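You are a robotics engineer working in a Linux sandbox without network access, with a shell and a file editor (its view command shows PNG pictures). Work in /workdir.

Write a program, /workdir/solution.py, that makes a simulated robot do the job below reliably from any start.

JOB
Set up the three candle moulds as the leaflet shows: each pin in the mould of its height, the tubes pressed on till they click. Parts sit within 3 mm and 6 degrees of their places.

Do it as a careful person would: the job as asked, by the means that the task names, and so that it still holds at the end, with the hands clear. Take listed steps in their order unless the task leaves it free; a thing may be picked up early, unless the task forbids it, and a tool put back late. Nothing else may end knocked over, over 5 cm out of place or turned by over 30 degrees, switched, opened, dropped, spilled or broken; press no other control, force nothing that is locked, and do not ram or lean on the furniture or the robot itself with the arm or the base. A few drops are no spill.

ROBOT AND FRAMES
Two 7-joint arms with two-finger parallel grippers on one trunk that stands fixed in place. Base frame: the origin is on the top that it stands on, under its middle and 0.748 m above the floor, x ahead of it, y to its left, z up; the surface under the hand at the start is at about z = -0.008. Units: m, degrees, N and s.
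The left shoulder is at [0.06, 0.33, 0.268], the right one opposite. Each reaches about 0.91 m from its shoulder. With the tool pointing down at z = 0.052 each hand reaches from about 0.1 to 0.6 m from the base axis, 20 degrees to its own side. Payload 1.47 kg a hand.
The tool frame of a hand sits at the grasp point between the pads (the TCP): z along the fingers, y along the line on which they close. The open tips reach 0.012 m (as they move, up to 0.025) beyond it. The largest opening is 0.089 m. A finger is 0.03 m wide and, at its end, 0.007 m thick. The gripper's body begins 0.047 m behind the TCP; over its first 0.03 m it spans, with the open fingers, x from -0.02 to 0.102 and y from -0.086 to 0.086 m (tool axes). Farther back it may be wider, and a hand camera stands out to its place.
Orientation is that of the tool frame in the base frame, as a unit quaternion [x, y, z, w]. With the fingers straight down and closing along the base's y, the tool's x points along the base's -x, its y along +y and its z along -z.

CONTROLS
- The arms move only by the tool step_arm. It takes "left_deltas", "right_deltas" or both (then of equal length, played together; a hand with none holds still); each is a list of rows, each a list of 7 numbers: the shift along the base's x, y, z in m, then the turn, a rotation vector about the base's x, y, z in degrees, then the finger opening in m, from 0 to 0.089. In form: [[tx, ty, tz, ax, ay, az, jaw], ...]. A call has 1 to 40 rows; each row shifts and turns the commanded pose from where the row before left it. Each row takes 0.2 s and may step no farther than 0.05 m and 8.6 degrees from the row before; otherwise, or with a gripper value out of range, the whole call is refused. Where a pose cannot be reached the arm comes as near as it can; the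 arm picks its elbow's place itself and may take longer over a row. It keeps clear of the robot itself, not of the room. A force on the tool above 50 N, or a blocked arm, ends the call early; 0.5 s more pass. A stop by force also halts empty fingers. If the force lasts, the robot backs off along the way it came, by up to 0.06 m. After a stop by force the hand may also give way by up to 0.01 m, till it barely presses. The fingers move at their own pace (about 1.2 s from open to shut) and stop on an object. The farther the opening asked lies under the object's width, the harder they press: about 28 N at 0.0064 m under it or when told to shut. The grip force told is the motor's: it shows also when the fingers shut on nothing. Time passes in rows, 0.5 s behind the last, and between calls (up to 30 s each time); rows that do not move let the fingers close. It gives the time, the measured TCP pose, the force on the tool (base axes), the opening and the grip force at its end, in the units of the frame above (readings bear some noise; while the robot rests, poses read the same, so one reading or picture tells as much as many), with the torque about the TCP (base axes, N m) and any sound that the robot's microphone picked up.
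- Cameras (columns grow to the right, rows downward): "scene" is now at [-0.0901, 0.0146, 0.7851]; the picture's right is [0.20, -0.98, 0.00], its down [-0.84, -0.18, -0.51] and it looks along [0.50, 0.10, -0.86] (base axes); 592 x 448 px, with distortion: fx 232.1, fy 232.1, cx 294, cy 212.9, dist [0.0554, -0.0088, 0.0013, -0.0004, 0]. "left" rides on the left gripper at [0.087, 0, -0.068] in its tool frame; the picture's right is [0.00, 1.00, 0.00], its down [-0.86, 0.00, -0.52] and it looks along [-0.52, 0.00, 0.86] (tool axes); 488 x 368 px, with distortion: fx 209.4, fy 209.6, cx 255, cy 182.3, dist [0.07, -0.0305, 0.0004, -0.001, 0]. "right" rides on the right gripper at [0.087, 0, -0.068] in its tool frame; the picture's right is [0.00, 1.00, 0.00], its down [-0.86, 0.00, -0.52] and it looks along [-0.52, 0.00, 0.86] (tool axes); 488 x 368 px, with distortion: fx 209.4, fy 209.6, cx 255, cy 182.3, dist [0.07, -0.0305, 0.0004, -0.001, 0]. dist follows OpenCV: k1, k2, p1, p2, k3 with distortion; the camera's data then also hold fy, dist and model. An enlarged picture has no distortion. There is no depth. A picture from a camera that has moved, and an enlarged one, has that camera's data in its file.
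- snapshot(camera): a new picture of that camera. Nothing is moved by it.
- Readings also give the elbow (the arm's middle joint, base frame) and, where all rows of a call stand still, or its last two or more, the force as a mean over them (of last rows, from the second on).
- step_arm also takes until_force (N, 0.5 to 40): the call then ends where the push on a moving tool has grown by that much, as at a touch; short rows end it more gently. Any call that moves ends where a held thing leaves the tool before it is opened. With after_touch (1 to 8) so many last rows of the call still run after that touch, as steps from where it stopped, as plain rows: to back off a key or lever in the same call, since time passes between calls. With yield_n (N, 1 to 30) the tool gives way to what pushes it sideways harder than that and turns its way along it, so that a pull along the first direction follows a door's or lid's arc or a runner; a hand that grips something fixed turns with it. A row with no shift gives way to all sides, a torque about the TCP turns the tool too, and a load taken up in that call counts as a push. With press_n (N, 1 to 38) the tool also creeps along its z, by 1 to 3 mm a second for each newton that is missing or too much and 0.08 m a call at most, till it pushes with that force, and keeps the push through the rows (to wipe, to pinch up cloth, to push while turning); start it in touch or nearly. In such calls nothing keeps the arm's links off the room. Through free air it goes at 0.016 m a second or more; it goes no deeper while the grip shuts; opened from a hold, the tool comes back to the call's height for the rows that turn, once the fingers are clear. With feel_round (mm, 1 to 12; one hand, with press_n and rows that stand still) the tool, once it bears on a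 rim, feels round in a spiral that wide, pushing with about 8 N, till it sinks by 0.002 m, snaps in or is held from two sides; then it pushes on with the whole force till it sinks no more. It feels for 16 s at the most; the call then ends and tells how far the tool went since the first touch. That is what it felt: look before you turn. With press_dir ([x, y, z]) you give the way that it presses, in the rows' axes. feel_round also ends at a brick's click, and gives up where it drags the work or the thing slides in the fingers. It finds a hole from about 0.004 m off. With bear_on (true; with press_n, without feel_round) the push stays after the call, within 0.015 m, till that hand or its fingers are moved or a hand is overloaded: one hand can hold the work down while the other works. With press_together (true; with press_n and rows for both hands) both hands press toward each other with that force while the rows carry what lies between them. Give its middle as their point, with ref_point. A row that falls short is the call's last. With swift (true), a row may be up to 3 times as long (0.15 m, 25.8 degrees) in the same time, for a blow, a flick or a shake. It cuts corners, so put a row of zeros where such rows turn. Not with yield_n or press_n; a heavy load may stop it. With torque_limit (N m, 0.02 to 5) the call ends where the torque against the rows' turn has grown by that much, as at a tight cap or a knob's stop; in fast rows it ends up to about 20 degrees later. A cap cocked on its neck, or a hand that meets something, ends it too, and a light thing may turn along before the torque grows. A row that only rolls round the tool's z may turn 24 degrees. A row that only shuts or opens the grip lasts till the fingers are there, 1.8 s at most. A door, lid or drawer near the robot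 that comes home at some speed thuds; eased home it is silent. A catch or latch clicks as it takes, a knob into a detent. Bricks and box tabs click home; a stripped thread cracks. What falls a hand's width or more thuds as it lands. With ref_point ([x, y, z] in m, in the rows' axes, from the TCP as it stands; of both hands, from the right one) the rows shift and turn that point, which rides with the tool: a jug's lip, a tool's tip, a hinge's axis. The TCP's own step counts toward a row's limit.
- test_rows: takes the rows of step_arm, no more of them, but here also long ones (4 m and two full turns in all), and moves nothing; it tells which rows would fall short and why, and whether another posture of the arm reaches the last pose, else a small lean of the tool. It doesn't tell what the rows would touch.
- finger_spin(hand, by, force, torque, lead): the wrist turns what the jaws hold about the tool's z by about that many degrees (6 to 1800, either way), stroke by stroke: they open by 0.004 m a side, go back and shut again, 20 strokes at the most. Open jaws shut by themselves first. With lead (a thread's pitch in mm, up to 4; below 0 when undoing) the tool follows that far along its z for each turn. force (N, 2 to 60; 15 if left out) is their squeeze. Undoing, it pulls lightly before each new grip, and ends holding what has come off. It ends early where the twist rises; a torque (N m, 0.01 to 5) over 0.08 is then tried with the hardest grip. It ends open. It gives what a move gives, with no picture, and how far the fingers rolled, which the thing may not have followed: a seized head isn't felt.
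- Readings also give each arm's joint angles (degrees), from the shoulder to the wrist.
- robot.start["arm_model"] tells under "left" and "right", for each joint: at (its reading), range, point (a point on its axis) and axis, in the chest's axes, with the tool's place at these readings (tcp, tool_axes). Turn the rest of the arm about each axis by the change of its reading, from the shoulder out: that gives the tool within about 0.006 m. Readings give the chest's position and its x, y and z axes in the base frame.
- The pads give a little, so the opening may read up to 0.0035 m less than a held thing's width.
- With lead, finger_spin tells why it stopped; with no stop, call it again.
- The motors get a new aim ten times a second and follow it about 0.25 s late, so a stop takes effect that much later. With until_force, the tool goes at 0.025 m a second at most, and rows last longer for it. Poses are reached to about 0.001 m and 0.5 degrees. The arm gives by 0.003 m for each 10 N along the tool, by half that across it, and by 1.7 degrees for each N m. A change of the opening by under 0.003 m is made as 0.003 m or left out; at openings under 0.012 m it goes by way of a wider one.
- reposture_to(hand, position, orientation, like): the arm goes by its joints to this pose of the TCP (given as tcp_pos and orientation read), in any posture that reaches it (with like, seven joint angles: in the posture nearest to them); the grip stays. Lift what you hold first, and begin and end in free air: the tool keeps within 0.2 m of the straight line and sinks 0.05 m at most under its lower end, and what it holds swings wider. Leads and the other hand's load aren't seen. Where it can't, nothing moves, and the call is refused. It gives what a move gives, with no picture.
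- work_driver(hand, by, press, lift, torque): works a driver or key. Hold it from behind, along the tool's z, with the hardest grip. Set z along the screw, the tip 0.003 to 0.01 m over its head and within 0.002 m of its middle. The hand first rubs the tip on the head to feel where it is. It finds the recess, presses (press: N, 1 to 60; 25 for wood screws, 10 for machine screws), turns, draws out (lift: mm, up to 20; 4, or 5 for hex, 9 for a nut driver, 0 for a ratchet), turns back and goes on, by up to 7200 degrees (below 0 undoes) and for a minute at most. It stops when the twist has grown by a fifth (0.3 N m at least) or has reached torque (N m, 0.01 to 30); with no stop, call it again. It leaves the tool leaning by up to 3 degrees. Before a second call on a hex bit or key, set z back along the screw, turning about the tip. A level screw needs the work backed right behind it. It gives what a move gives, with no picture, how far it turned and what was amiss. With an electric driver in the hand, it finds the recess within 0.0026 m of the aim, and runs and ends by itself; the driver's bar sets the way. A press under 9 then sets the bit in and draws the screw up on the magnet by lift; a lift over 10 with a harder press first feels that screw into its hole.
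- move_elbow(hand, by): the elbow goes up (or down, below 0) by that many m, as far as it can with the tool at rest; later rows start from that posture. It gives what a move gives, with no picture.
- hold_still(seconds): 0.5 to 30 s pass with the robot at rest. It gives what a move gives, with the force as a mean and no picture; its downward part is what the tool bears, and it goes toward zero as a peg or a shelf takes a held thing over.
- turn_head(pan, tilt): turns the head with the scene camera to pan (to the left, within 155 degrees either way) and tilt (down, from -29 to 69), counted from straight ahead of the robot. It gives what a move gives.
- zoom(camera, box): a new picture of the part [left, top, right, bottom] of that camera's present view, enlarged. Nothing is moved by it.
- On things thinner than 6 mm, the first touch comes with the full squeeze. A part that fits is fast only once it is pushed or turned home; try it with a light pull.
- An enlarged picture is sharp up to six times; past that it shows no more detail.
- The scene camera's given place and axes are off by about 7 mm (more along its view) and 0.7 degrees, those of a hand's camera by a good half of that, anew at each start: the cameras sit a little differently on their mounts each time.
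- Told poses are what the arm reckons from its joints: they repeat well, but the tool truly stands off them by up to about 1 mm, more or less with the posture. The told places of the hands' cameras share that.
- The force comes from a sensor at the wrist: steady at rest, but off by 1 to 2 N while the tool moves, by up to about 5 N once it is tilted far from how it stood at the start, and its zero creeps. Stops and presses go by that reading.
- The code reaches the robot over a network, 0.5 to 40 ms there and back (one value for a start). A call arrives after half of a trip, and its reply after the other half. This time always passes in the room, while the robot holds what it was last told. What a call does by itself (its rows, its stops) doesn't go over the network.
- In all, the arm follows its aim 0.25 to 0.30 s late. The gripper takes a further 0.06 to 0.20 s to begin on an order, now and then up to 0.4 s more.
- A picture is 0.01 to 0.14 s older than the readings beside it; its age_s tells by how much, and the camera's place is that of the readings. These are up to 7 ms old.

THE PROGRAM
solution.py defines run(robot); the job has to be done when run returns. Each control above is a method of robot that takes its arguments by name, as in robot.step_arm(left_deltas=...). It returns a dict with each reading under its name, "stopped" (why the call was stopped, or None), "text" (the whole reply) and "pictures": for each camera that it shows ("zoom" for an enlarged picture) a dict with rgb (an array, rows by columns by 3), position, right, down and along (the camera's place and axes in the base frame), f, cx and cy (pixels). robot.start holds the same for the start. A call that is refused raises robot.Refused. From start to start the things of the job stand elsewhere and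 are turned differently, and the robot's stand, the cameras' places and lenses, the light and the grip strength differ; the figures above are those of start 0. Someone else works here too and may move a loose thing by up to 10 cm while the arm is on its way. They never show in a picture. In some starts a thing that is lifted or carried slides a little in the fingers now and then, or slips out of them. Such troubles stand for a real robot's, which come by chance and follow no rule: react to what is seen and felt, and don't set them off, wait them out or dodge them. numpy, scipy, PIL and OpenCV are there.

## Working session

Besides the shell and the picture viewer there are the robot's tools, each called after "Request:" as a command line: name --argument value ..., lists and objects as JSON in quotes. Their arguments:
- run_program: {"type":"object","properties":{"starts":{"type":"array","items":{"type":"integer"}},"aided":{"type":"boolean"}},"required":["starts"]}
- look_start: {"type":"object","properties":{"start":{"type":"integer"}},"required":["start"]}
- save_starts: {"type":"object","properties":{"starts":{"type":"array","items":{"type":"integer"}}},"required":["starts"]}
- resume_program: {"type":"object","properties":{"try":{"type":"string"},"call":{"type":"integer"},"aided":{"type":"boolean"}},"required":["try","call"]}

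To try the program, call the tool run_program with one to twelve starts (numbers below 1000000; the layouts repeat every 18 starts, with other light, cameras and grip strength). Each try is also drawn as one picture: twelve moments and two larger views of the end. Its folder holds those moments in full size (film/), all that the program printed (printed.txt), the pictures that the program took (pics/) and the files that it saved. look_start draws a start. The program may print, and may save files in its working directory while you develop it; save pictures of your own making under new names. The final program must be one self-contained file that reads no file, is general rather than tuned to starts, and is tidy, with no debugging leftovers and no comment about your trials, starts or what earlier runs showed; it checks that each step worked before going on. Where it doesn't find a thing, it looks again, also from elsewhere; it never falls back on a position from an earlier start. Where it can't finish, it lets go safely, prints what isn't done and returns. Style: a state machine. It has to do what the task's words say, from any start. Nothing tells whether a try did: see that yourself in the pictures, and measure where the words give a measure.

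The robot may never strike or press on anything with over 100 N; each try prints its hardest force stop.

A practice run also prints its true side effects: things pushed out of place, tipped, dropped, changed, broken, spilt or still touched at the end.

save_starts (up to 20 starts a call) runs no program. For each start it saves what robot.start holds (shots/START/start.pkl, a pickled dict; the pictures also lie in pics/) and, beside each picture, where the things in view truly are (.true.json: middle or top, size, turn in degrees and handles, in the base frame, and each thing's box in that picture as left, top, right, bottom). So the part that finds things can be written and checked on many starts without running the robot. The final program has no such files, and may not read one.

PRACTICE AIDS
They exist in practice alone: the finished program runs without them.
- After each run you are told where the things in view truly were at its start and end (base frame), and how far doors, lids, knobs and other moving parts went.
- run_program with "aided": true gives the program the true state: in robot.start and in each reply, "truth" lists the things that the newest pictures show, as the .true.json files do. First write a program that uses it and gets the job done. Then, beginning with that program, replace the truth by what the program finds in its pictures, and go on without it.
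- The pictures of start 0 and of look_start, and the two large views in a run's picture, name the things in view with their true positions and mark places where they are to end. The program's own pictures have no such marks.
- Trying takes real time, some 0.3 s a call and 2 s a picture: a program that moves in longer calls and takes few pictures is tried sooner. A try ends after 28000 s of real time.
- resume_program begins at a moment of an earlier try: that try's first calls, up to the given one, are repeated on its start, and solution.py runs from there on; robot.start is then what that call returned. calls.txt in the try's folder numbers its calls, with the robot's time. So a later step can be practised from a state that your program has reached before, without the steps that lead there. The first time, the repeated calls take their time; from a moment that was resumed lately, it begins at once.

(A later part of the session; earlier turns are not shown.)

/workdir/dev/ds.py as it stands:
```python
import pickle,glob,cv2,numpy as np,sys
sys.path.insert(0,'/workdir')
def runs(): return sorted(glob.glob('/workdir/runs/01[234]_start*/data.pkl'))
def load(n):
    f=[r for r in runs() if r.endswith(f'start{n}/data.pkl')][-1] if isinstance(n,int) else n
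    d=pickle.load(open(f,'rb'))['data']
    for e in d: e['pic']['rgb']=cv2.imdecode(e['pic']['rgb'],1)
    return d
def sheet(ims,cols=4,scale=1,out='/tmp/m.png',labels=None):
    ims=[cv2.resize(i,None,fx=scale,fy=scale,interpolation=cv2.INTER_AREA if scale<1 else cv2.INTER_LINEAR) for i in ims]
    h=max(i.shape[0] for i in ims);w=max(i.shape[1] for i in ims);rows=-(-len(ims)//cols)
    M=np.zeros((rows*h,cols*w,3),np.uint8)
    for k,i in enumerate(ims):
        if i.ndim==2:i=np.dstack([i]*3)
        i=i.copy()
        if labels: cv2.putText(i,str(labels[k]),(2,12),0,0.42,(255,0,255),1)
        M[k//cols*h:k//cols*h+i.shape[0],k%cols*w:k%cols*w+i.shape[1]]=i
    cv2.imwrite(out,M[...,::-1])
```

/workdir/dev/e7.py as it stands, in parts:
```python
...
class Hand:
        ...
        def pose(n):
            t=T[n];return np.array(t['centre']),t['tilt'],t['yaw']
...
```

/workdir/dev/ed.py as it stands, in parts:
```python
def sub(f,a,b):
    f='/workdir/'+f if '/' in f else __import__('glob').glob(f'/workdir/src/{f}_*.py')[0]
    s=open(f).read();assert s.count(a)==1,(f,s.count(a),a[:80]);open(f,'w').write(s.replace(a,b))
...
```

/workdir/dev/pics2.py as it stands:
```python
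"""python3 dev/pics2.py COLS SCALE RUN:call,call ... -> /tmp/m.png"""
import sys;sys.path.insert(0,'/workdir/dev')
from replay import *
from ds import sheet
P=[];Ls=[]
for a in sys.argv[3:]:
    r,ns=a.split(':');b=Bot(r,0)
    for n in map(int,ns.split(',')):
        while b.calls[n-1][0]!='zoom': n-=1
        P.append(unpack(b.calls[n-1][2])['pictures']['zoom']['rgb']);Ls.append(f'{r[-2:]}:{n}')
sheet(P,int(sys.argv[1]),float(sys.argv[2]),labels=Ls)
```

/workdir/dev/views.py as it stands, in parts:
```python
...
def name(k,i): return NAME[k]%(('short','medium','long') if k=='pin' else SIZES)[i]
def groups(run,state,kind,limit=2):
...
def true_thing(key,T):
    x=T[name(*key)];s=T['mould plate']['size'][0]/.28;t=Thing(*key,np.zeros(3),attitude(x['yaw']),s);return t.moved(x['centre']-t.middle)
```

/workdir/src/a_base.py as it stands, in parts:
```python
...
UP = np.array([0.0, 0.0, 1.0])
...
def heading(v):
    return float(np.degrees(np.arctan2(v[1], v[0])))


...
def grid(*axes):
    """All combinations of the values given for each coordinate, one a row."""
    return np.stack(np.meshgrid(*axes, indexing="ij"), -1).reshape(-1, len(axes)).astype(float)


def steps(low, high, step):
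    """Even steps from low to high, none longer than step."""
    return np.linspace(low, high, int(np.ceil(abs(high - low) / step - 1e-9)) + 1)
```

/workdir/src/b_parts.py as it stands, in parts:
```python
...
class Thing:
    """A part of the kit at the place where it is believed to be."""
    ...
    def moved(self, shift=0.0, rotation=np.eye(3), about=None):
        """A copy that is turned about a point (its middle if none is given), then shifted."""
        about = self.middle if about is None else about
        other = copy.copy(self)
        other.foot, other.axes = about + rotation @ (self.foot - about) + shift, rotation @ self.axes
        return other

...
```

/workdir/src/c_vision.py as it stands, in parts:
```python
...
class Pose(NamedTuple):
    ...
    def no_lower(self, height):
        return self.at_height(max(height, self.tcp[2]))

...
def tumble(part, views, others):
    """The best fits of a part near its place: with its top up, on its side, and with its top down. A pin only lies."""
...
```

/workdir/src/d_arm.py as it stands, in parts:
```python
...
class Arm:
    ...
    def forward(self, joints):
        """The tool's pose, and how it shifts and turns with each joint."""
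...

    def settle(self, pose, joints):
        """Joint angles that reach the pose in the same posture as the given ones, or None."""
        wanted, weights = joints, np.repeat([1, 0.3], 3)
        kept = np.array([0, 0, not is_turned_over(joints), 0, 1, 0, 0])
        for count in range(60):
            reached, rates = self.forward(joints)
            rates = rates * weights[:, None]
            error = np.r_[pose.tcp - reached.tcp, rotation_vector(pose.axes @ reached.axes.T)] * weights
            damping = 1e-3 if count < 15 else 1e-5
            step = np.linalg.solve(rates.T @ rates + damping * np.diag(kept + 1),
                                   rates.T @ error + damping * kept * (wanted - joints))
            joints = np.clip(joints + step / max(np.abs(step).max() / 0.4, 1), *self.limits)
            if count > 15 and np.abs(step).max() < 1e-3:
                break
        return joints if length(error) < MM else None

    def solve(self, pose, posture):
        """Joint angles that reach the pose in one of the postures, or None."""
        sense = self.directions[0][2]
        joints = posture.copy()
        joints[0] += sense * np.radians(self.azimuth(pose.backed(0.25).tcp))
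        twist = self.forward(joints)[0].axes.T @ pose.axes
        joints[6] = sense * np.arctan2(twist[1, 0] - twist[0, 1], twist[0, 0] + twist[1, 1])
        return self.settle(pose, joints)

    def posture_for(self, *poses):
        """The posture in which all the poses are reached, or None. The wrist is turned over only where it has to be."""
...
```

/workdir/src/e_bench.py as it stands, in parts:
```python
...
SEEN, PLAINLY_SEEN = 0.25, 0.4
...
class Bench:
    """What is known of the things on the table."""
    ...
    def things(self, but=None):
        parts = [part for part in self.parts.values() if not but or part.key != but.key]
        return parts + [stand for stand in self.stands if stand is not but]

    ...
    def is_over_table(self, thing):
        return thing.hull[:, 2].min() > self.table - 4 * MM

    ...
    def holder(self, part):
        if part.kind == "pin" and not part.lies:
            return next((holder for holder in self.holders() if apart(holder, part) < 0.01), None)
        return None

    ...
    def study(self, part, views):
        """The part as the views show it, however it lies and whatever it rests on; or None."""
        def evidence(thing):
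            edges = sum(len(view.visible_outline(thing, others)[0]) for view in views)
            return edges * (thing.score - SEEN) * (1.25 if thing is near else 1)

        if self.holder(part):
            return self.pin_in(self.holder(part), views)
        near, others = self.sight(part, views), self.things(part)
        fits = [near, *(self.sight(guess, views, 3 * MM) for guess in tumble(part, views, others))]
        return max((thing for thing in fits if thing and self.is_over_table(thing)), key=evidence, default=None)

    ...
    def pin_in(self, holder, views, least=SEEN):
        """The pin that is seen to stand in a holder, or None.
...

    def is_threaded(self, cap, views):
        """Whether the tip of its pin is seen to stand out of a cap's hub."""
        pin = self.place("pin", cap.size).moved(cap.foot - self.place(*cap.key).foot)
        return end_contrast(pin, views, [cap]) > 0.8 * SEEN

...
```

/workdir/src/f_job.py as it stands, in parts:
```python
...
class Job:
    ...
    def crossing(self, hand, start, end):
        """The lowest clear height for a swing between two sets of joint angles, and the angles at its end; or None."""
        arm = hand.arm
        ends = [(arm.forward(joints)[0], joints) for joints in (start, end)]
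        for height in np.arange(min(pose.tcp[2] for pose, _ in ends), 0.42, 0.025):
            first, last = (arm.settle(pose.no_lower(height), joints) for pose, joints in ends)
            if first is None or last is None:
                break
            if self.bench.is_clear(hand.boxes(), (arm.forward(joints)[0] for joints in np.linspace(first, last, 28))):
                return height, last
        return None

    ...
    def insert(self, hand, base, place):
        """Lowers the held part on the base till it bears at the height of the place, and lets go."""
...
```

```bash
cd /workdir && python dev/pics2.py 3 1.0 038_start114:166,168,170 && cat src/c_vision.py
```

```text
# ------------------------------------------------------------------ gripper

FULL_OPENING = 0.089

# Low and high corners, in tool axes, of boxes round the gripper's body, its camera and the wrist.
BODY_BOXES = np.array([[[-40, -65, -160], [40, 65, -60]], [[20, -50, -130], [115, 50, -47]],
                       [[-50, -50, -300], [50, 50, -150]]]) * MM


class Pose(NamedTuple):
    """The place and the axes of a tool."""

    tcp: np.ndarray
    axes: np.ndarray

    def shifted(self, shift):
        return Pose(self.tcp + shift, self.axes)

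    def backed(self, distance):
        return self.shifted(-distance * self.axes[:, 2])

    def at_height(self, height):
        return self.shifted(UP * (height - self.tcp[2]))

    def no_lower(self, height):
        return self.at_height(max(height, self.tcp[2]))

    def rolled(self, degrees):
        return Pose(self.tcp, self.axes @ turn(UP, degrees))

    def to_world(self, thing):
        return thing.moved(self.tcp, self.axes, np.zeros(3))

    def to_tool(self, thing):
        return thing.moved(-self.tcp, self.axes.T, self.tcp)


def finger_reach(jaw):
    """How far the fingertips stand out beyond the TCP; their linkage swings on an arc."""
    return np.sqrt(0.055 ** 2 - (jaw / 2 - 0.009) ** 2) - 0.030


def finger_boxes(jaw):
    """Low and high corners, in tool axes, of boxes round the fingers."""
    boxes = np.array([[[-15, 0, -45], [15, 7, 0]], [[-15, 0, -45], [15, 14, -9]],
                      [[-16, 0, -64], [16, 30, -42]], [[-18, 8, -100], [18, 56, -56]]]) * MM
    boxes += [0, jaw / 2, finger_reach(jaw)]
    return np.vstack([boxes, np.sort(boxes * [1, -1, 1], axis=1)])


def corners(box):
    return grid(*box.T)


# ------------------------------------------------------------------- seeing

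DIRECTIONS = 12
TILE = 0.08
FIXED = 1e-4


def ramp(value, low, high):
    return np.clip((value - low) / (high - low), 0, 1)


def find_edges(rgb):
    """Sub-pixel places and normal angles of a picture's sharp edges."""
    image = rgb.astype(np.float32)
    level = cv2.GaussianBlur(image, (0, 0), 4) + 40
    image = cv2.GaussianBlur(image, (0, 0), 1.1)
    du, dv = (cv2.Sobel(image, -1, *order, scale=1 / 8) / level for order in ((1, 0), (0, 1)))
    straight, diagonal = (du * du - dv * dv).mean(2), (2 * du * dv).mean(2)
    normal, strength = np.arctan2(diagonal, straight) / 2, np.sqrt(np.hypot(straight, diagonal))
    rows, columns = np.indices(strength.shape, dtype=np.float32)
    cos, sin = np.cos(normal), np.sin(normal)
    far_back, back, ahead, far_ahead = (cv2.remap(strength, columns + t * cos, rows + t * sin, cv2.INTER_LINEAR)
                                        for t in (-3, -1, 1, 3))
    grain = max(2.5 * np.percentile(strength, 35), 0.005)
    crest = (strength > back) & (strength >= ahead) & (strength - np.minimum(far_back, far_ahead) > grain)
    _, chain, stats, _ = cv2.connectedComponentsWithStats(crest.astype(np.uint8))
    crest &= stats[chain, cv2.CC_STAT_AREA] >= 6
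    offset = 0.5 * (back - ahead)[crest] / (back + ahead - 2 * strength - 1e-9)[crest]
    return np.c_[columns[crest] + offset * cos[crest], rows[crest] + offset * sin[crest]], normal[crest]


def find_colours(rgb):
    """For each colour of the kit, how well each pixel goes with it (0 to 1)."""
    r, g, b = np.log(cv2.blur(rgb.astype(np.float32), (3, 3)) + 8).transpose(2, 0, 1)
    warm, blue = r - g, b - g
    red = ramp(warm + 0.3 * blue, 0.2, 0.4)
    yellow = ramp(-blue, 0.35, 0.55) * (1 - red)
    teal = ramp(-warm, 0.13, 0.28)
    grey = (1 - red) * (1 - teal) * ramp(blue, -0.65, -0.4)
    brown = ramp(warm - 0.5 * blue, -0.1, 0.25) * (1 - red) * ramp(blue, -0.85, -0.65)
    return np.array([red, yellow, teal, grey, brown, np.ones_like(red)])


def edge_keys(pixels, normals):
    """Coordinates in which edges are near each other if both their places and their ways are."""
    return np.c_[pixels, 8 * np.cos(2 * normals), 8 * np.sin(2 * normals)]


class View:
    """An enlarged picture of a hand's camera, with its edges and colours."""

    def __init__(self, picture, mount_error, pose, jaw):
        self.rgb = np.asarray(picture["rgb"])
        self.focal, self.centre = picture["f"], np.array([picture["cx"], picture["cy"]])
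        self.told_eye = np.array(picture["position"])
        self.told_axes = Rotation.from_matrix(np.c_[picture["right"], picture["down"], picture["along"]]).as_matrix()
        self.correct(mount_error)
        self.free = np.zeros(self.rgb.shape[:2], np.uint8)
        self.free[3:-3, 3:-3] = 1
        for box in finger_boxes(jaw) + [[-0.7 * MM], [0.7 * MM]]:
            pixels = self.project(pose.tcp + corners(box) @ pose.axes.T)[0]
            cv2.fillConvexPoly(self.free, cv2.convexHull(pixels.round().astype(np.int32)), 0)
        self.edges, self.normals = find_edges(self.rgb)
        self.tree = cKDTree(edge_keys(self.edges, self.normals))
        self.colours = find_colours(self.rgb)

    def correct(self, mount_error):
        """Allows for the camera's shift and turn on its mount, given in its own axes."""
        self.eye = self.told_eye + self.told_axes @ mount_error[:3]
        self.axes = self.told_axes @ cv2.Rodrigues(mount_error[3:])[0]

    def distances(self):
        """For each direction, the pixels from every point to the next edge that runs that way."""
        maps = []
        rows, columns = self.cells(self.edges)
        for index in range(DIRECTIONS):
            near = np.abs(wrap(np.degrees(self.normals) - 180 * index / DIRECTIONS, 180)) < 18
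            blank = np.ones_like(self.free)
            blank[rows[near], columns[near]] = 0
            maps.append(cv2.distanceTransform(blank, cv2.DIST_L2, 3))
        return np.array(maps)

    def project(self, points):
        """The pixels of points, and the size of a pixel at their distance."""
        local = (points - self.eye) @ self.axes
        pixel = np.maximum(local[..., 2], 0.01) / self.focal
        return local[..., :2] / pixel[..., None] + self.centre, pixel

    def cells(self, pixels):
        height, width = self.free.shape
        whole = (pixels + 0.5).astype(int)
        return np.clip(whole[..., 1], 0, height - 1), np.clip(whole[..., 0], 0, width - 1)

    def shows(self, points):
        return self.free[self.cells(self.project(points)[0])] > 0

    def unhidden(self, points, others):
        clear = np.ones(len(points), bool)
        for other in others:
            clear &= ~other.hides(points, self.eye)
        return clear

    def trace(self, points, tangents):
        """Pixels, normal angles and pixel sizes of points on edges."""
        pixels, size = self.project(points)
        way = self.project(points + 0.1 * MM * tangents)[0] - pixels
        return pixels, np.arctan2(way[:, 0], -way[:, 1]), size

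    def match(self, points, tangents, tolerance):
        """Pairs points on edges with the picture's edges.

        Gives how well each one is met (0 to 1), how far its edge lies off across
        its way (m), and the direction in space that this is measured along.
        """
        pixels, normals, size = self.trace(points, tangents)
        distance, index = self.tree.query(edge_keys(pixels, normals))
        across = np.c_[np.cos(normals), np.sin(normals)]
        offset = ((np.vstack([self.edges, self.centre])[index] - pixels) * across).sum(1) * size
        slope = np.c_[across, -((pixels - self.centre) * across).sum(1) / self.focal] @ self.axes.T
        return np.exp(-(np.maximum(distance - 0.7, 0) / np.maximum(tolerance / size, 1.3)) ** 2), offset, slope

    def visible_outline(self, thing, others):
        points, tangents = thing.outline(self.eye)
        seen = self.shows(points) & self.unhidden(points, others)
        return points[seen], tangents[seen]

    def scan(self, thing, shifts, tolerance, others):
        """Sums and counts of edge and colour agreement for the thing at each of the shifts."""
        origin, size = self.project(thing.middle)
        offsets = (self.project(thing.middle + shifts)[0] - origin)[:, None]
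        points, tangents = thing.outline(self.eye)
        chosen = np.flatnonzero(self.unhidden(points, others))[::1 + len(points) // 90]
        pixels, normals, _ = self.trace(points[chosen], tangents[chosen])
        ways = np.round(normals / np.pi * DIRECTIONS).astype(int) % DIRECTIONS
        edge_cells = self.cells(pixels + offsets)
        spots = thing.to_world(thing.shape.paint)
        clear = self.unhidden(spots, others)
        paint_cells = self.cells(self.project(spots[clear])[0] + offsets)
        edges = np.maximum(1 - (self.distances[(ways, *edge_cells)] / max(tolerance / size, 2)) ** 2, 0)
        paint = self.colours[(thing.shape.colours[clear], *paint_cells)]
        edge_free, paint_free = self.free[edge_cells], self.free[paint_cells]
        return np.array([(edges * edge_free).sum(1), edge_free.sum(1), (paint * paint_free).sum(1), paint_free.sum(1)])


def rating(edges, edge_count, paint, paint_count):
    """How well a thing is seen (0 to 1), from sums and counts of edge and colour agreement."""
    return edges / (edge_count + 8) * ramp((paint + 1) / (paint_count + 1), 0.15, 0.7)


def rate(thing, views, others=()):
    totals = np.zeros(4)
    for view in views:
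        met = view.match(*view.visible_outline(thing, others), 0.7 * MM)[0]
        paint = thing.to_world(thing.shape.paint)
        seen = view.shows(paint) & view.unhidden(paint, others)
        painted = view.colours[(thing.shape.colours, *view.cells(view.project(paint)[0]))][seen]
        totals += met.sum(), len(met), painted.sum(), len(painted)
    return float(rating(*totals))


def freedom(shift, tilt, scale=FIXED, axes=np.eye(3)):
    """How firmly a fit holds to its first guess: spreads in mm and degrees along the axes, and of the scale."""
    firmness = np.eye(7) / scale ** 2
    firmness[:3, :3] = axes / np.square(np.multiply(shift, MM)) @ axes.T
    firmness[3:6, 3:6] = axes / np.square(np.radians(tilt)) @ axes.T
    return firmness


def fit(thing, views, firmness, reach, others=(), pivot=None, mount_error=None):
    """The thing, moved till its outline lies on the edges that are within reach.

    With a mount error, that is fitted as well, in place.
    """
    prior = np.diag(np.repeat([0, 1 / 0.005 ** 2, 1 / 0.01 ** 2], [7, 3, 3]))
    prior[:7, :7] = firmness
    count = 7 if mount_error is None else 13
    pivot = thing.middle if pivot is None else pivot
    change = np.zeros(13)
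    for tolerance in np.geomspace(reach, 0.5 * MM, 7 if mount_error is None else 24):
        normal, pull = prior.copy(), -prior @ change
        for view in views:
            points, tangents = view.visible_outline(thing, others)
            met, offset, slope = view.match(points, tangents, tolerance)
            weight = met / ((0.5 * MM) ** 2 + view.project(points)[1] ** 2 + tolerance ** 2)
            lever = points - pivot
            effect = np.c_[slope, np.cross(lever, slope), (lever * slope).sum(1),
                           -slope @ view.axes, np.cross(slope, points - view.eye) @ view.axes]
            normal += effect.T @ (effect * weight[:, None])
            pull += effect.T @ (offset * weight)
        step = np.linalg.solve(normal[:count, :count], pull[:count])
        change[:count] += step
        thing = thing.moved(step[:3] + step[6] * (thing.foot - pivot), cv2.Rodrigues(step[3:6])[0], pivot)
        thing.scale *= 1 + step[6]
        pivot = pivot + step[:3]
        if mount_error is not None:
            mount_error += step[7:]
            for view in views:
                view.correct(mount_error)
    thing.score = rate(thing, views, others)
    return thing


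def end_contrast(pin, views, others, top=True):
    """How plainly the pin's sides show just short of one end and not beyond it (-1 to 1)."""
    shares = []
    for start in (-13, 2):
        beyond = (start + np.arange(11)) * MM
        axis_points = pin.top + np.outer(beyond, pin.axis) if top else pin.foot - np.outer(beyond, pin.axis)
        met, weight = 0.0, 2.0
        for view in views:
            sideways = np.cross(unit(view.eye - axis_points[5]), pin.axis)
            points = np.vstack([axis_points + side * pin.radius * unit(sideways) for side in (1, -1)])
            points = points[view.shows(points) & view.unhidden(points, others)]
            met += sideways @ sideways * view.match(points, pin.axis, 0.7 * MM)[0].sum()
            weight += sideways @ sideways * len(points)
        shares.append(met / weight)
    return shares[0] - shares[1]


def centred(pin, views, others):
    """A lying pin, slid along itself to where both its ends show best, and scored by the worse one."""
    slid = [pin.moved(pin.axis * by) for by in steps(-18 * MM, 18 * MM, 2 * MM)]
    contrasts = np.array([[end_contrast(other, views, others, top) for top in (False, True)] for other in slid])
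    best = contrasts.sum(1).argmax()
    slid[best].score = min(*contrasts[best], pin.score)
    return slid[best]


def promise(guess, shifts, views, tolerance, others):
    """How well the guess roughly goes with the views at each of the shifts."""
    return rating(*sum(view.scan(guess, shifts, tolerance, others) for view in views))


def search(guesses, shifts, views, spacing, firmness, others=(), tries=4):
    """Fits of the most promising of the guesses at the shifts, best first."""
    leads, hiding = [], others if np.abs(shifts).max() < TILE / 2 else ()
    for guess in guesses:
        scores = promise(guess, shifts, views, 1.1 * spacing, hiding)
        if guess.kind == "pin":  # Other straight edges run on beyond a pin's ends.
            for way in (-1, 1):
                scores -= 0.4 * promise(guess.moved(way * guess.height * guess.axis), shifts, views, 1.1 * spacing, ())
        leads.append((scores.max(), guess.moved(shifts[scores.argmax()])))
    tried = []
    for _, lead in sorted(leads, key=lambda pair: -pair[0]):
        ends = lead.hull[::7]
        if all(np.abs(ends - other.hull[::7]).max() > 1.5 * spacing for other in tried):
            tried.append(lead)
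        if len(tried) == tries * (4 if lead.kind == "pin" else 1):
            break
    fits = [fit(lead, views, firmness, spacing, others) for lead in tried]
    fits = [centred(thing, views, others) if thing.kind == "pin" else thing for thing in fits]
    return sorted(fits, key=lambda thing: -thing.score)


def level_shifts(reach, spacing):
    return grid(steps(-reach, reach, spacing), steps(-reach, reach, spacing), [0])


# --------------------------------------------------------------- searching

RESTING = freedom((20, 20, 4), (6, 6, 30))
UPRIGHT = freedom((20, 20, 2), (FIXED, FIXED, 30))

# The ways in which each kind may lie on a level top, as (heading, lean).
REST_POSES = {
    "plug": [(0, 0), (0, 180)] + [(yaw, 114) for yaw in range(0, 360, 24)],
    "pin": [(yaw, 90) for yaw in range(0, 180, 6)],
    "tube": [(0, 0)] + [(yaw, 90) for yaw in range(0, 180, 10)],
    "cap": [(yaw, lean) for yaw in range(0, 180, 20) for lean in (0, 90, 180)],
    "stand": [(0, 0)],
    "ring": [(0, 0)],
}


def laid_down(kind, size, scale, spot, axes):
    """A part with its middle over the spot and its lowest point level with it."""
    thing = Thing(kind, size, np.zeros(3), axes, scale)
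    return thing.moved(spot - flat(thing.middle) - UP * thing.hull[:, 2].min())


def sweep(kind, size, scale, spots, views, others=(), tries=8):
    """Fits of a part that lies in the tile round any of the spots, best first."""
    poses = [laid_down(kind, size, scale, 0, attitude(*pose)) for pose in REST_POSES[kind]]
    guesses = [pose.moved(spot) for spot in spots for pose in poses]
    firmness = RESTING if kind in KINDS else UPRIGHT
    return search(guesses, level_shifts(TILE / 2, 4 * MM), views, 4 * MM, firmness, others, tries)


def tumble(part, views, others):
    """The best fits of a part near its place: with its top up, on its side, and with its top down. A pin only lies."""
    shifts = grid(steps(-16, 16, 4), steps(-16, 16, 4), steps(-16, 24, 4)) * MM
    families = [[(yaw, lean) for lean in leans for yaw in steps(0, 360, 18 / max(np.sin(np.radians(lean)), 0.05))[1:]]
                for leans in ((0, 18, 36), (54, 72, 90, 108, 126), (144, 162, 180))]
    if part.kind == "pin":
        families = [grid(heading(part.axis) + steps(-25, 25, 5), steps(70, 110, 10))]
    for family in families:
        guesses = [part.moved(0, attitude(yaw, lean) @ part.axes.T) for yaw, lean in family]
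        yield search(guesses, shifts, views, 4 * MM, freedom((9, 9, 9), (15, 15, 15)), others, tries=3)[0]


def tiles(centre, reach):
    return centre + level_shifts(reach - TILE / 2, TILE)


def find_plate(views, centre, scale=None):
    """The plate that best joins two rings of different colours, or None."""
    rings = [ring for size in range(3) for ring in sweep("ring", size, scale or 1.0, tiles(centre, 0.32), views, tries=4)]
    firmness = freedom((20, 20, 1), (FIXED, FIXED, 5), FIXED if scale else 0.05)
    plates = []
    for first, second in itertools.combinations(rings, 2):
        pitch = flat(second.foot - first.foot) / max(second.size - first.size, FIXED)
        measured = np.linalg.norm(pitch) / (RING_PITCH * MM)
        if 0.82 < measured < 1.18:
            middle = flat(first.foot + pitch * (1 - first.size)) + UP * centre[2]
            guess = Thing("plate", 0, middle, attitude(heading(pitch)), scale or measured)
            plates.append(fit(guess, views, firmness, 5 * MM))
    return max((plate for plate in plates if plate.score > 0.3), key=lambda plate: plate.score, default=None)


def standing_pin(size, foot, scale, views, others):
    """A pin of one length, fitted to one that stands loosely on this foot and scored by how its top end shows."""
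    upright, pivot = Thing("pin", size, foot, np.eye(3), scale), foot + UP * 7 * MM
    guesses = [upright.moved(0, turn(lean, length(lean)), pivot) for lean in level_shifts(7.5, 1.5) if length(lean) < 8]
    guesses.sort(key=lambda guess: -promise(guess, np.zeros((1, 3)), views, 1.6 * MM, others))
    firmness = freedom((0.5, 0.5, FIXED), (4, 4, FIXED))
    pin = max((fit(guess, views, firmness, 1.5 * MM, others, pivot) for guess in guesses[:3]), key=lambda pin: pin.score)
    pin.score = end_contrast(pin, views, others)
    return pin
```

View /tmp/m.png

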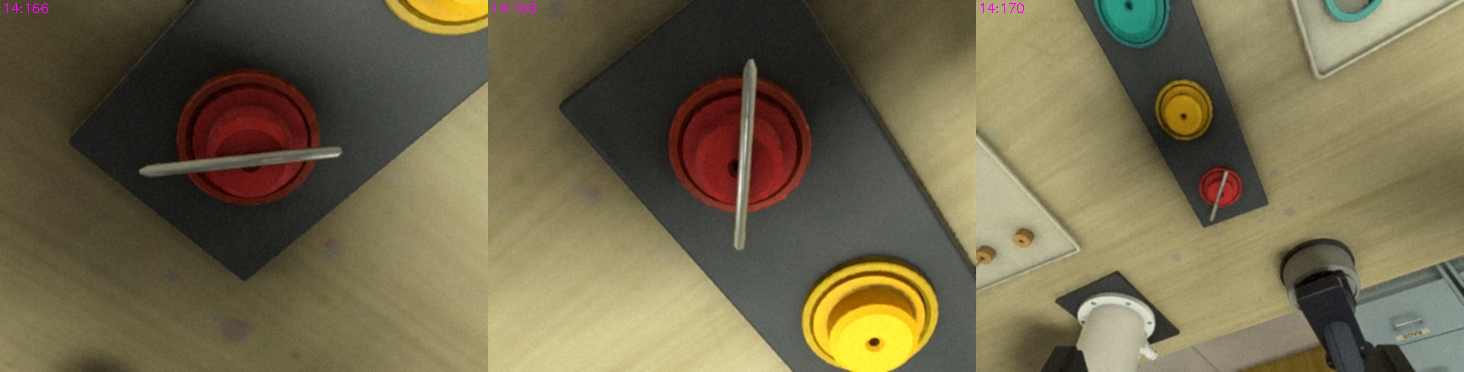

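```bash
cd /workdir && cat dev/x_head.py; cat dev/state.py; cat dev/f_drop.py; cat build.sh; cat dev/ed.py; ls dev; cat src/b_parts.py | sed -n 1,110p
```

```text
def mk(robot,side='left',jaw=None):
    np.set_printoptions(precision=1,suppress=True,linewidth=200)
    robot.start.setdefault('pictures',{}).update(robot.snapshot(camera=side)['pictures'])
    h=Hand(robot,side);h.jaw=h.width if jaw is None else jaw;return h
def tr(robot,name,side='left'):
    t=robot.snapshot(camera=side)['truth'];t=t['things'] if isinstance(t,dict) else t
    return [(x['centre'],x['tilt'],x['yaw'],x['foot_top_z']) for x in t if name in x['name']]
def st(h): print('%.1f'%(h.pose.tcp[2]/MM),h.wrench[0],'%.2f'%h.wrench[1][2],h.stopped[20:80],end='; ')
import sys;sys.path.insert(0,'dev')
from replay import *
G={'__name__':'s'};exec(source(),G);globals().update({k:v for k,v in G.items() if k!='__name__'})
def load(f):
    S=pickle.load(open(f,'rb'))
    class R: start=S['start'];Refused=Refused
    job=Job(R);b=job.bench;b.table=S['table'];b.back=S['back'];b.mounted=S['mounted'];b.plate=Thing(*S['plate'])
    for t in S['things']:
        t=Thing(*t)
        if t.kind=='stand': b.stands.append(t)
        else: b.parts[t.key]=t
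    for h,(p,j,w,jaw,pk) in zip(job.hands,S['hands']): h.pose=Pose(*p);h.joints=j;h.width=w;h.jaw=jaw;h.parked=pk
    return job

_RNG=None;_DONE=set();DROP_P=dict(plug=.35,pin=.6,tube=.35,cap=.5)
def FAULTS(R,m,k):
    global _RNG
    if _RNG is None: _RNG=np.random.default_rng(int(R.start['left_tcp_pos'][0]*1e4+R.start['pictures']['left']['f']*100))
    j=R.job
    if m!='reposture_to' or R.state!='MOUNT' or k['hand']!=j.hand.side or not j.hand.held or j.key in _DONE: return
    h=j.hand
    if length(flat(h.pose.tcp-k['position']))<.1 or length(flat(j.bench.place(*j.key).foot-k['position']))>.03 or k['position'][2]>.26: return
    _DONE.add(j.key)
    if _RNG.uniform()>DROP_P[j.key[0]]: return
    f=_RNG.uniform(.1,.9);q=h.joints*(1-f)+f*np.radians(k['like']);p=h.arm.forward(q)[0]
    R.r.reposture_to(hand=h.side,position=p.tcp.tolist(),like=np.degrees(q).tolist(),orientation=Rotation.from_matrix(p.axes).as_quat().tolist())
    R.r.step_arm(**{h.side+'_deltas':[[0]*6+[h.width+.012]]})
    R.log('FAULT drop',j.key,p.tcp/MM)
    return R.r.step_arm(**{h.side+'_deltas':[[0]*6+[h.jaw]]})
#!/bin/sh
# ./build.sh        -> final program ; ./build.sh dev [faults file] -> with logging wrapper
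cd /workdir; if [ "$1" = dev ]; then cat src/*.py $2 dev/wrap.py > solution.py; else cat src/*.py > solution.py; fi; python3 -c "import ast;ast.parse(open('solution.py').read())"
def sub(f,a,b):
    f='/workdir/'+f if '/' in f else __import__('glob').glob(f'/workdir/src/{f}_*.py')[0]
    s=open(f).read();assert s.count(a)==1,(f,s.count(a),a[:80]);open(f,'w').write(s.replace(a,b))
def between(f,a,z,b):
    """replace from the start of a up to (not including) z"""
    f='/workdir/'+f if '/' in f else __import__('glob').glob(f'/workdir/src/{f}_*.py')[0]
    s=open(f).read();assert s.count(a)==1,(f,s.count(a),a[:80]);i=s.index(a);j=s.index(z,i+1) if z else len(s);open(f,'w').write(s[:i]+b+s[j:])
L
cal.pkl
candstat.py
cmp.py
ds.py
e1.py
e2.py
e3.py
e4.py
e5.py
e6.py
e7.py
e8.py
ed.py
errs.py
f_drop.py
grab_pins.py
grab_study.py
kin.py
lint.py
noway.py
pics.py
pics2.py
pins_016_start55.pkl
pins_016_start56.pkl
pins_016_start57.pkl
pins_016_start58.pkl
pinstat.py
pinstudy.pkl
pinstudy.py
q1.py
q2.py
q3.py
rect.py
replay.py
repo.py
state.py
state84.pkl
t_pins.py
t_st2.py
t_stand.py
t_study.py
t_survey.py
track.py
v0.py
v1.py
views.py
wrap.py
x_head.py
xlib.py


# ------------------------------------------------------------------- parts

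KINDS = ("plug", "pin", "tube", "cap")
SIZES = ("small", "medium", "large")
RED, YELLOW, TEAL, GREY, BROWN, MIRROR = range(6)

# Proportions of the kit in mm; its scale is measured on the plate.
TUBE_RADIUS = (17.0, 20.0, 23.0)
TUBE_LENGTH = (50.0, 65.0, 80.0)
RING_PITCH = 92.0
PLATE_HALF = (140.0, 45.0)
PLATE_THICKNESS = 10.0


def circle(radius, height, count):
    a = np.linspace(0, 2 * np.pi, count, endpoint=False)
    return np.c_[radius * np.cos(a), radius * np.sin(a), np.full(count, height)]


def straight_edges(bars):
    """Points and tangents along straight edges, each given by its two ends."""
    points, tangents = np.zeros((0, 3)), np.zeros((0, 3))
    for start, end in np.array(bars, float):
        along = np.linspace(start, end, int(np.linalg.norm(end - start) ** 0.6) + 2)[1:-1]
        points = np.vstack([points, along])
        tangents = np.vstack([tangents, np.tile(unit(end - start), (len(along), 1))])
    return points, tangents


class Shape:
    """A turned part, with its foot at the origin and z as its axis. Measures are given in mm.

    solids: (inner radius, outer radius, bottom, top) of the rings that it is made of.
    rims: (radius, height) of its round edges.
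    bars: the ends of its straight edges.
    """

    def __init__(self, colour, solids, rims, bars=()):
        self.solids = np.array(solids, float) * MM
        self.radius, self.height = self.solids[:, 1].max(), self.solids[:, 3].max()
        rounds = np.vstack([circle(radius, z, int(1.6 * radius) + 4) for radius, z in rims])
        points, tangents = straight_edges(bars)
        self.points = np.vstack([rounds, points]) * MM
        self.tangents = np.vstack([np.cross(UP, rounds) / np.hypot(*rounds.T[:2])[:, None], tangents])
        self.walls = np.array([(outer, z) for _, outer, bottom, top in solids if top - bottom > 3.5
                               for z in steps(bottom + 1.5, top - 1.5, 3.5)]) * MM
        self.paint = np.vstack([circle((inner + outer) / 2, z, 6) for inner, outer, bottom, top in solids
                                for z in steps(bottom + 1, top - 1, 20)[1:]]) * MM
        self.colours = np.full(len(self.paint), colour)
        self.hull = np.vstack([circle(outer, z, int(outer) + 3) for _, outer, bottom, top in solids
                               for z in steps(bottom, top, 7)]) * MM

    def outline(self, eye):
        """Points and tangents of the edges that show from the eye."""
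        radius, z = np.tile(self.walls, (2, 1)).T
        spread = np.arccos(np.clip(radius / (np.hypot(eye[0], eye[1]) + 1e-9), 0, 1))
        a = np.arctan2(eye[1], eye[0]) + spread * np.repeat([1, -1], len(self.walls))
        sides = np.c_[radius * np.cos(a), radius * np.sin(a), z][spread > 0.3]
        points = np.vstack([self.points, sides])
        tangents = np.vstack([self.tangents, np.tile(UP, (len(sides), 1))])
        shown = ~self.hides(points, eye, -0.3 * MM)
        return points[shown], tangents[shown]

    def hides(self, points, eye, margin):
        """Which points the part, grown by the margin, hides from the eye."""
        inner, outer, bottom, top = (self.solids + np.array([-1, 1, -1, 1]) * margin).T[:, :, None]
        ray = eye - points + 1e-9
        ends = np.array([bottom - points[:, 2], top - points[:, 2]]) / ray[:, 2]
        enter, leave = np.clip(np.sort(ends, axis=0), 0, 1)
        a, b = (ray[:, :2] ** 2).sum(1), (ray[:, :2] * points[:, :2]).sum(1)
        along = np.array([np.clip(-b / a, enter, leave), enter, leave])
        radii = np.sqrt(np.abs(a * along ** 2 + 2 * b * along + (points[:, :2] ** 2).sum(1)))
        return ((leave > enter) & (radii[0] < outer) & (radii.max(0) > inner)).any(0)


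class PlateShape:
    """The plate with its three rings: origin in the middle of its top, x towards the large ring."""

    def __init__(self):
        ends = np.array([(1, 1, 0), (1, -1, 0), (-1, -1, 0), (-1, 1, 0)]) * [*PLATE_HALF, 0]
        points, tangents = straight_edges([(ends[i - 1], ends[i]) for i in range(4)])
        self.border = points * MM, tangents
        self.seats = np.outer([-1, 0, 1], [RING_PITCH * MM, 0, 0])
        self.rings = [shape_of("ring", size) for size in range(3)]
        self.paint = np.vstack([ring.paint + seat for ring, seat in zip(self.rings, self.seats)])
        self.colours = np.concatenate([ring.colours for ring in self.rings])
        top = grid(*(steps(-half, half, 6) for half in PLATE_HALF), [0]) * MM
        self.hull = np.vstack([top, *(ring.hull + seat for ring, seat in zip(self.rings, self.seats))])
        self.radius, self.height = PLATE_HALF[0] * MM, 0.0

    def outline(self, eye):
        edges = [self.border]
        for ring, seat in zip(self.rings, self.seats):
            points, tangents = ring.outline(eye - seat)
            edges.append((points + seat, tangents))
        return [np.vstack(rows) for rows in zip(*edges)]


@functools.lru_cache(maxsize=None)
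def shape_of(kind, size):
    r, tall = TUBE_RADIUS[size], TUBE_LENGTH[size]
    if kind == "plug":
        return Shape(size, [(0, r + 2.7, 0, 7), (0, r - 2.5, 7, 18.4), (0, r - 5.2, 18.4, 21.4)],
                     [(r + 2.7, 1), (r + 2.7, 6.8), (r - 2.5, 8), (r - 2.5, 18.3), (r - 5.2, 21.4), (3.7, 21.4)])
    if kind == "pin":
        return Shape(MIRROR, [(0, 2, 0, tall + 16)], [(1.2, 0), (1.2, tall + 16)])
    if kind == "tube":
        return Shape(GREY, [(r - 2, r, 0, tall)], [(r, 0.5), (r - 2, 0), (r, tall - 0.5), (r - 2, tall)])
```

```bash
cd /workdir && dev/L 038_start112 470 500 200; cat dev/views.py
```

```text
 #470 877.7 r step? [312.7 196.2 116.6] yaw 71 F [-0.3 0.1 0.2] [-0.01 -0.05 0.01] w 43.7/26 
 load medium cap [312.2 196. 96.9] tilt 0.5 sc 0.76 err [-0.8 -1. -0.1] ttilt 1 spinerr 0.0 in tool [-0.4 -0.2 27.4] [0.4 -0.5]
 sight medium tube [312. 195.6 38.6] tilt 0.3 sc 0.76 err [-1. -0.4 -0.4] ttilt 0 moved [-0.2 0.1 0.1]
 #472 881.1 r step? [312.9 194.9 97.9] yaw 70 F [-0.2 0.0 0.2] [-0.01 -0.03 0.01] w 43.7/26 
 load medium cap [312.3 195. 78. ] tilt 0.3 sc 0.74 err [-0.7 -1. -0. ] ttilt 1 spinerr 0.6 in tool [-0.5 -0.3 27.6] [0.5 -0.4]
 sight medium tube [312.1 195.5 38.6] tilt 0.2 sc 0.77 err [-0.9 -0.5 -0.4] ttilt 0 moved [0.2 -0.2 0. ]
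 #474 882.9 r step? [312.6 196.2 94. ] yaw 71 F [-0.4 0.0 0.0] [-0.03 -0.06 0.01] w 43.7/26 TOUCH 
 #475 883.8 r step [312.8 196.2 92.8] yaw 71 F [-0.3 0.0 0.3] [-0.02 -0.06 0.02] w 43.7/26 
 #476 884.8 r step [312.6 196. 91.8] yaw 71 F [-0.5 0.0 0.3] [-0.01 -0.08 0.01] w 43.7/27 
 #477 885.7 r step [313.3 195.3 90.5] yaw 71 F [-0.5 0.1 0.4] [-0.03 -0.04 0.01] w 43.7/26 
 #478 886.7 r step [313.4 195.2 87.9] yaw 71 F [-0.3 0.1 0.3] [-0.01 -0.03 0.01] w 43.7/26 
 #479 887.4 r step [313.4 195.2 88.1] yaw 71 F [-0.4 0.1 0.2] [-0.03 -0.05 0.01] w 43.7/26 
 #480 888.6 r step? [313.3 195.3 87.5] yaw 71 F [-0.5 0.0 0.8] [-0.04 -0.05 0.01] w 43.7/26 TOUCH 
 release -0.3 high
 #481 889.8 r step [313.3 195.3 87.5] yaw 71 F [-0.6 0.1 0.3] [-0.02 -0.08 0.01] w 59.8/0 
 #482 890.9 r step [312.6 194.5 133.1] yaw 71 F [-0.4 0.0 0.2] [-0.01 -0.06 0.01] w 59.8/0 
== VERIFY ('cap' 1) t 890.9 cpu 205
 #483 893.4 r repo [313.4 195. 124.1] yaw 91 [64 28 0 98 0 55 -27] F [0.1 -0.1 0.3] w 59.8/0 
 #485 896.2 r repo [312.4 195.4 124.6] yaw -9 [65 28 -1 97 0 55 73] F [-0.4 0.1 0.2] w 59.8/0 
 study medium cap [314.2 196.5 70.8] tilt 1.7 sc 0.73 err [1.2 0.5 2.8] ttilt 0 spinerr 0.1
PRINT Setback in VERIFY: the medium cap is not in its place.
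== LET_GO ('cap' 1) t 896.2 cpu 208
 #487 899.4 r step [312.4 194.7 199.1] yaw -9 F [-0.3 0.2 0.3] w 59.8/0 
== PICK ('cap' 1) t 899.4 cpu 209
 grasp cost 1.86 spare 16
 #488 903.1 r step [313.1 194.6 222.6] yaw -9 F [-0.5 0.3 0.4] w 59.8/0 
 #489 907.6 r repo [347.3 -561.5 330.8] yaw 59 [-130 12 100 100 -11 106 -86] F [-0.1 0.0 0.6] w 59.8/0 
 #490 911.5 l repo [314.6 196. 200.5] yaw -65 [27 -36 0 153 0 62 -37] F [-0.4 0.9 -0.3] w 49.7/0 
 #491 912.4 l step [314.3 196.8 201.1] yaw -65 F [-0.2 0.2 -0.1] w 59.5/0 
 sight medium cap [313.7 195.6 70.6] tilt 1.7 sc 0.67 err [0.7 -0.4 2.6] ttilt 0 spinerr -0.7 moved [-0.6 -0.9 -0.2]
 grasp cost 1.85 spare 16
 #493 916.0 l repo [313.6 194.9 135.6] yaw 0 [28 -29 0 160 0 49 28] F [-0.3 0.0 0.3] w 59.5/0 
 sight medium cap [314.4 196.5 70.3] tilt 1.7 sc 0.70 err [1.4 0.5 2.3] ttilt 0 spinerr -0.7 moved [0.8 0.8 -0.3]
 sight medium cap [313.3 196.4 68.3] tilt 0.5 sc 0.72 err [0.3 0.4 0.3] ttilt 0 spinerr -0.1 moved [-1.2 -0. -2. ]
 grasp cost 1.81 spare 16
 #495 918.7 l repo [313.8 196.3 133.5] yaw 15 [28 -29 -1 161 0 48 43] F [-0.3 0.1 0.1] w 59.5/0 
 #496 922.5 l step? [313.1 196.3 88.1] yaw 15 F [-0.3 0.1 0.3] w 59.5/0 
 #497 924.5 l step [313. 196.4 88.4] yaw 15 F [0.0 0.2 0.4] w 44.4/28 
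 #498 925.7 l step [312.7 196.7 118.4] yaw 15 F [0.1 0.5 0.0] w 44.4/28 
== MOUNT ('cap' 1) t 925.7 cpu 214
 #499 928.1 l step [311.1 197.4 163.6] yaw 15 F [-0.1 0.3 0.0] [-0.05 -0.03 -0.03] w 44.4/27 
"""groups(run, state, kind) -> list of (key, [View], truth, call numbers), without a replay"""
import sys,re;sys.path.insert(0,'dev')
from replay import *
G={'__name__':'s'};exec(source(),G);globals().update({k:v for k,v in G.items() if k!='__name__'})
NAME={'plug':'%s mould plug','tube':'%s mould tube','cap':'%s centring cap','pin':'%s wick pin'}
def name(k,i): return NAME[k]%(('short','medium','long') if k=='pin' else SIZES)[i]
def groups(run,state,kind,limit=2):
    b=Bot(run,0);me=[];cur=None;out=[]
    for l in open(folder(run)+'/log.txt'):
        if 'mount error' in l:
            v=[float(x) for x in re.findall(r'-?\d+\.?\d*',l)];me.append(np.r_[np.array(v[:3])/1000,np.radians(v[3:])])
        if l.startswith('=='):
            m=re.match(r"== (\w+) \('(\w+)', (\d)",l);cur=None
            if m and m[1]==state and m[2]==kind: cur=((kind,int(m[3])),[]);out.append(cur)
        m=re.match(r'\s+#(\d+) zoom (\w)',l)
        if m and cur: cur[1].append((int(m[1]),m[2]))
    for key,calls in out:
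        views=[]
        for n,h in calls[:limit]:
            side={'l':'left','r':'right'}[h];r=unpack(b.calls[n-1][2]);q=next(c[2] for c in b.calls[n-1::-1] if not isinstance(c[2],str) and side+'_tcp_pos' in c[2])
            views.append(View(r['pictures']['zoom'],me[-2:][h=='r'],Pose(np.array(q[side+'_tcp_pos']),Rotation.from_quat(q[side+'_orientation']).as_matrix()),q[side+'_grip_width']))
        if views: yield key,views,b.truth(calls[0][0]),[n for n,_ in calls]
def true_thing(key,T):
    x=T[name(*key)];s=T['mould plate']['size'][0]/.28;t=Thing(*key,np.zeros(3),attitude(x['yaw']),s);return t.moved(x['centre']-t.middle)
```

```bash
cd /workdir && cat > /tmp/e.py <<'E'
import sys; sys.path.insert(0,'dev')
from ed import *
sub('d','''    def settle(self, pose, joints):
        """Joint angles that reach the pose in the same posture as the given ones, or None."""''','''    def settle(self, pose, joints, limits):
        """Joint angles within the limits that reach the pose in the same posture as the given ones, or None."""''')
sub('d','''0.4, 1), *self.limits)''','''0.4, 1), *limits)''')
sub('d','''        return self.settle(pose, joints)

''','''        return self.settle(pose, joints, self.limits)

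    def lifted(self, joints, height):
        """The joint angles with the tool no lower than the height, or None. A joint at its limit gets some play."""
        play = np.radians(4)
        limits = np.minimum(self.limits[0], joints - play), np.maximum(self.limits[1], joints + play)
        return self.settle(self.forward(joints)[0].no_lower(height), joints, limits)

''')
sub('f','''        ends = [(arm.forward(joints)[0], joints) for joints in (start, end)]
        for height in np.arange(min(pose.tcp[2] for pose, _ in ends), 0.42, 0.025):
            first, last = (arm.settle(pose.no_lower(height), joints) for pose, joints in ends)
''','''        for height in np.arange(min(arm.forward(joints)[0].tcp[2] for joints in (start, end)), 0.42, 0.025):
            first, last = arm.lifted(start, height), arm.lifted(end, height)
''')
sub('c','''        families = [grid(heading(part.axis) + steps(-25, 25, 5), steps(70, 110, 10))]
''','''        spread, tilt = (25, 20) if part.lies else (90, 40)
        families = [grid(heading(part.axis) + steps(-spread, spread, 5), 90 + steps(-tilt, tilt, 10))]
''')
sub('e','''        if self.holder(part):
            return self.pin_in(self.holder(part), views)
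''','''        holder = self.holder(part)
        if holder:
            return self.pin_in(holder, views) or self.pin_across(holder, part, views)
''')
sub('e','''    def is_threaded(self''','''    def pin_across(self, holder, pin, views):
        """The pin as it is seen to lie across a holder or to lean on it, or None."""
        fallen = next(tumble(pin.moved(holder.top - pin.middle), views, self.things(pin)))
        return fallen if fallen.score > PLAINLY_SEEN and self.is_over_table(fallen) else None

    def is_threaded(self''')
E
python /tmp/e.py; grep -n "settle" src/*.py dev/wrap.py; sed -n 110,193p src/b_parts.py
cat > /tmp/t.py <<'E'
import sys,time; sys.path.insert(0,'dev')
from views import *
for key,views,T,ns in groups('038_start114','FIND','pin'):
    print(key,ns)
    plug=true_thing(('plug',key[1]),T)
    b=Bench([]);b.parts={plug.key:plug};b.table=-0.007
    pin=Thing('pin',key[1],plug.foot+UP*.007,np.eye(3),plug.scale)
    t=time.time();s=b.study(pin,views);print(time.time()-t,s and (s.middle*1000,s.axis,s.score),T[name(*key)]['centre'])
    break
E
python /tmp/t.py
```

```text
src/d_arm.py:54:    def settle(self, pose, joints, limits):
src/d_arm.py:77:        return self.settle(pose, joints, self.limits)
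src/d_arm.py:83:        return self.settle(self.forward(joints)[0].no_lower(height), joints, limits)
src/d_arm.py:270:        """Lets the hand settle, and checks that it still holds its part."""
        return Shape(GREY, [(r - 2, r, 0, tall)], [(r, 0.5), (r - 2, 0), (r, tall - 0.5), (r - 2, tall)])
    if kind == "cap":
        return Shape(size, [(r + 0.7, r + 3.7, 0, 8), (r - 2.3, r + 3.7, 8, 12), (2.4, 7.4, 8, 14)],
                     [(r + 3.7, 0.2), (r + 0.7, 0), (r + 3.7, 11.7), (r - 2.3, 12), (r - 2.3, 8),
                      (7.4, 13.8), (7.4, 8), (2.4, 14)],
                     [((x * 7, y, 12), (x * (r - 2), y, 12)) for x in (-1, 1) for y in (-3, 3)])
    if kind == "stand":
        return Shape(BROWN, [(0, 11, 0, 16)], [(11, 0), (11, 16)])
    if kind == "ring":
        return Shape(size, [(r + 3.5, r + 8, 0, 4.3), (r + 5.5, r + 8, 4.3, 6)],
                     [(r + 8, 0.4), (r + 8, 5.6), (r + 3.5, 4.3), (r + 3.5, 0)])
    return PlateShape()


class Thing:
    """A part of the kit at the place where it is believed to be."""

    def __init__(self, kind, size, foot, axes, scale):
        self.kind, self.size, self.scale = kind, size, scale
        self.foot, self.axes = np.array(foot, float), axes
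        self.shape = shape_of(kind, size)
        self.score = 0.0

    def __str__(self):
        return f"{SIZES[self.size]} {self.kind}"

    @property
    def key(self):
        return self.kind, self.size

    @property
    def axis(self):
        return self.axes[:, 2]

    @property
    def radius(self):
        return self.shape.radius * self.scale

    @property
    def height(self):
        return self.shape.height * self.scale

    @property
    def middle(self):
        return self.foot + self.axis * self.height / 2

    @property
    def top(self):
        return self.foot + self.axis * self.height

    @property
    def hull(self):
        return self.to_world(self.shape.hull)

    @property
    def lies(self):
        """Whether it is on its side."""
        return abs(self.axis[2]) < 0.75

    def to_world(self, points):
        return self.foot + self.scale * np.asarray(points) @ self.axes.T

    def to_own(self, points):
        return (points - self.foot) @ self.axes / self.scale

    def moved(self, shift=0.0, rotation=np.eye(3), about=None):
        """A copy that is turned about a point (its middle if none is given), then shifted."""
        about = self.middle if about is None else about
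        other = copy.copy(self)
        other.foot, other.axes = about + rotation @ (self.foot - about) + shift, rotation @ self.axes
        return other

    def facing(self, direction):
        """If both ends of the part are alike, the one towards the direction is taken as its top."""
        if self.kind in ("pin", "tube") and self.axis @ direction < 0:
            return self.moved(0, turn(self.axes[:, 0], 180))
        return self

    def outline(self, eye):
        points, tangents = self.shape.outline(self.to_own(eye))
        return self.to_world(points), tangents @ self.axes.T

    def hides(self, points, eye):
        return self.shape.hides(self.to_own(points), self.to_own(eye), 0.3 * MM)
('pin', 0) [163, 166, 168, 170, 172, 176, 182, 184, 186, 188, 192, 195, 197, 199, 201, 203, 206, 208, 210, 213, 217]
3.5219974517822266 (array([192. ,  62. ,  26.8]), array([ 0.8, -0.6,  0.1]), 0.695461543688806) [0.192, 0.061, 0.026]
```

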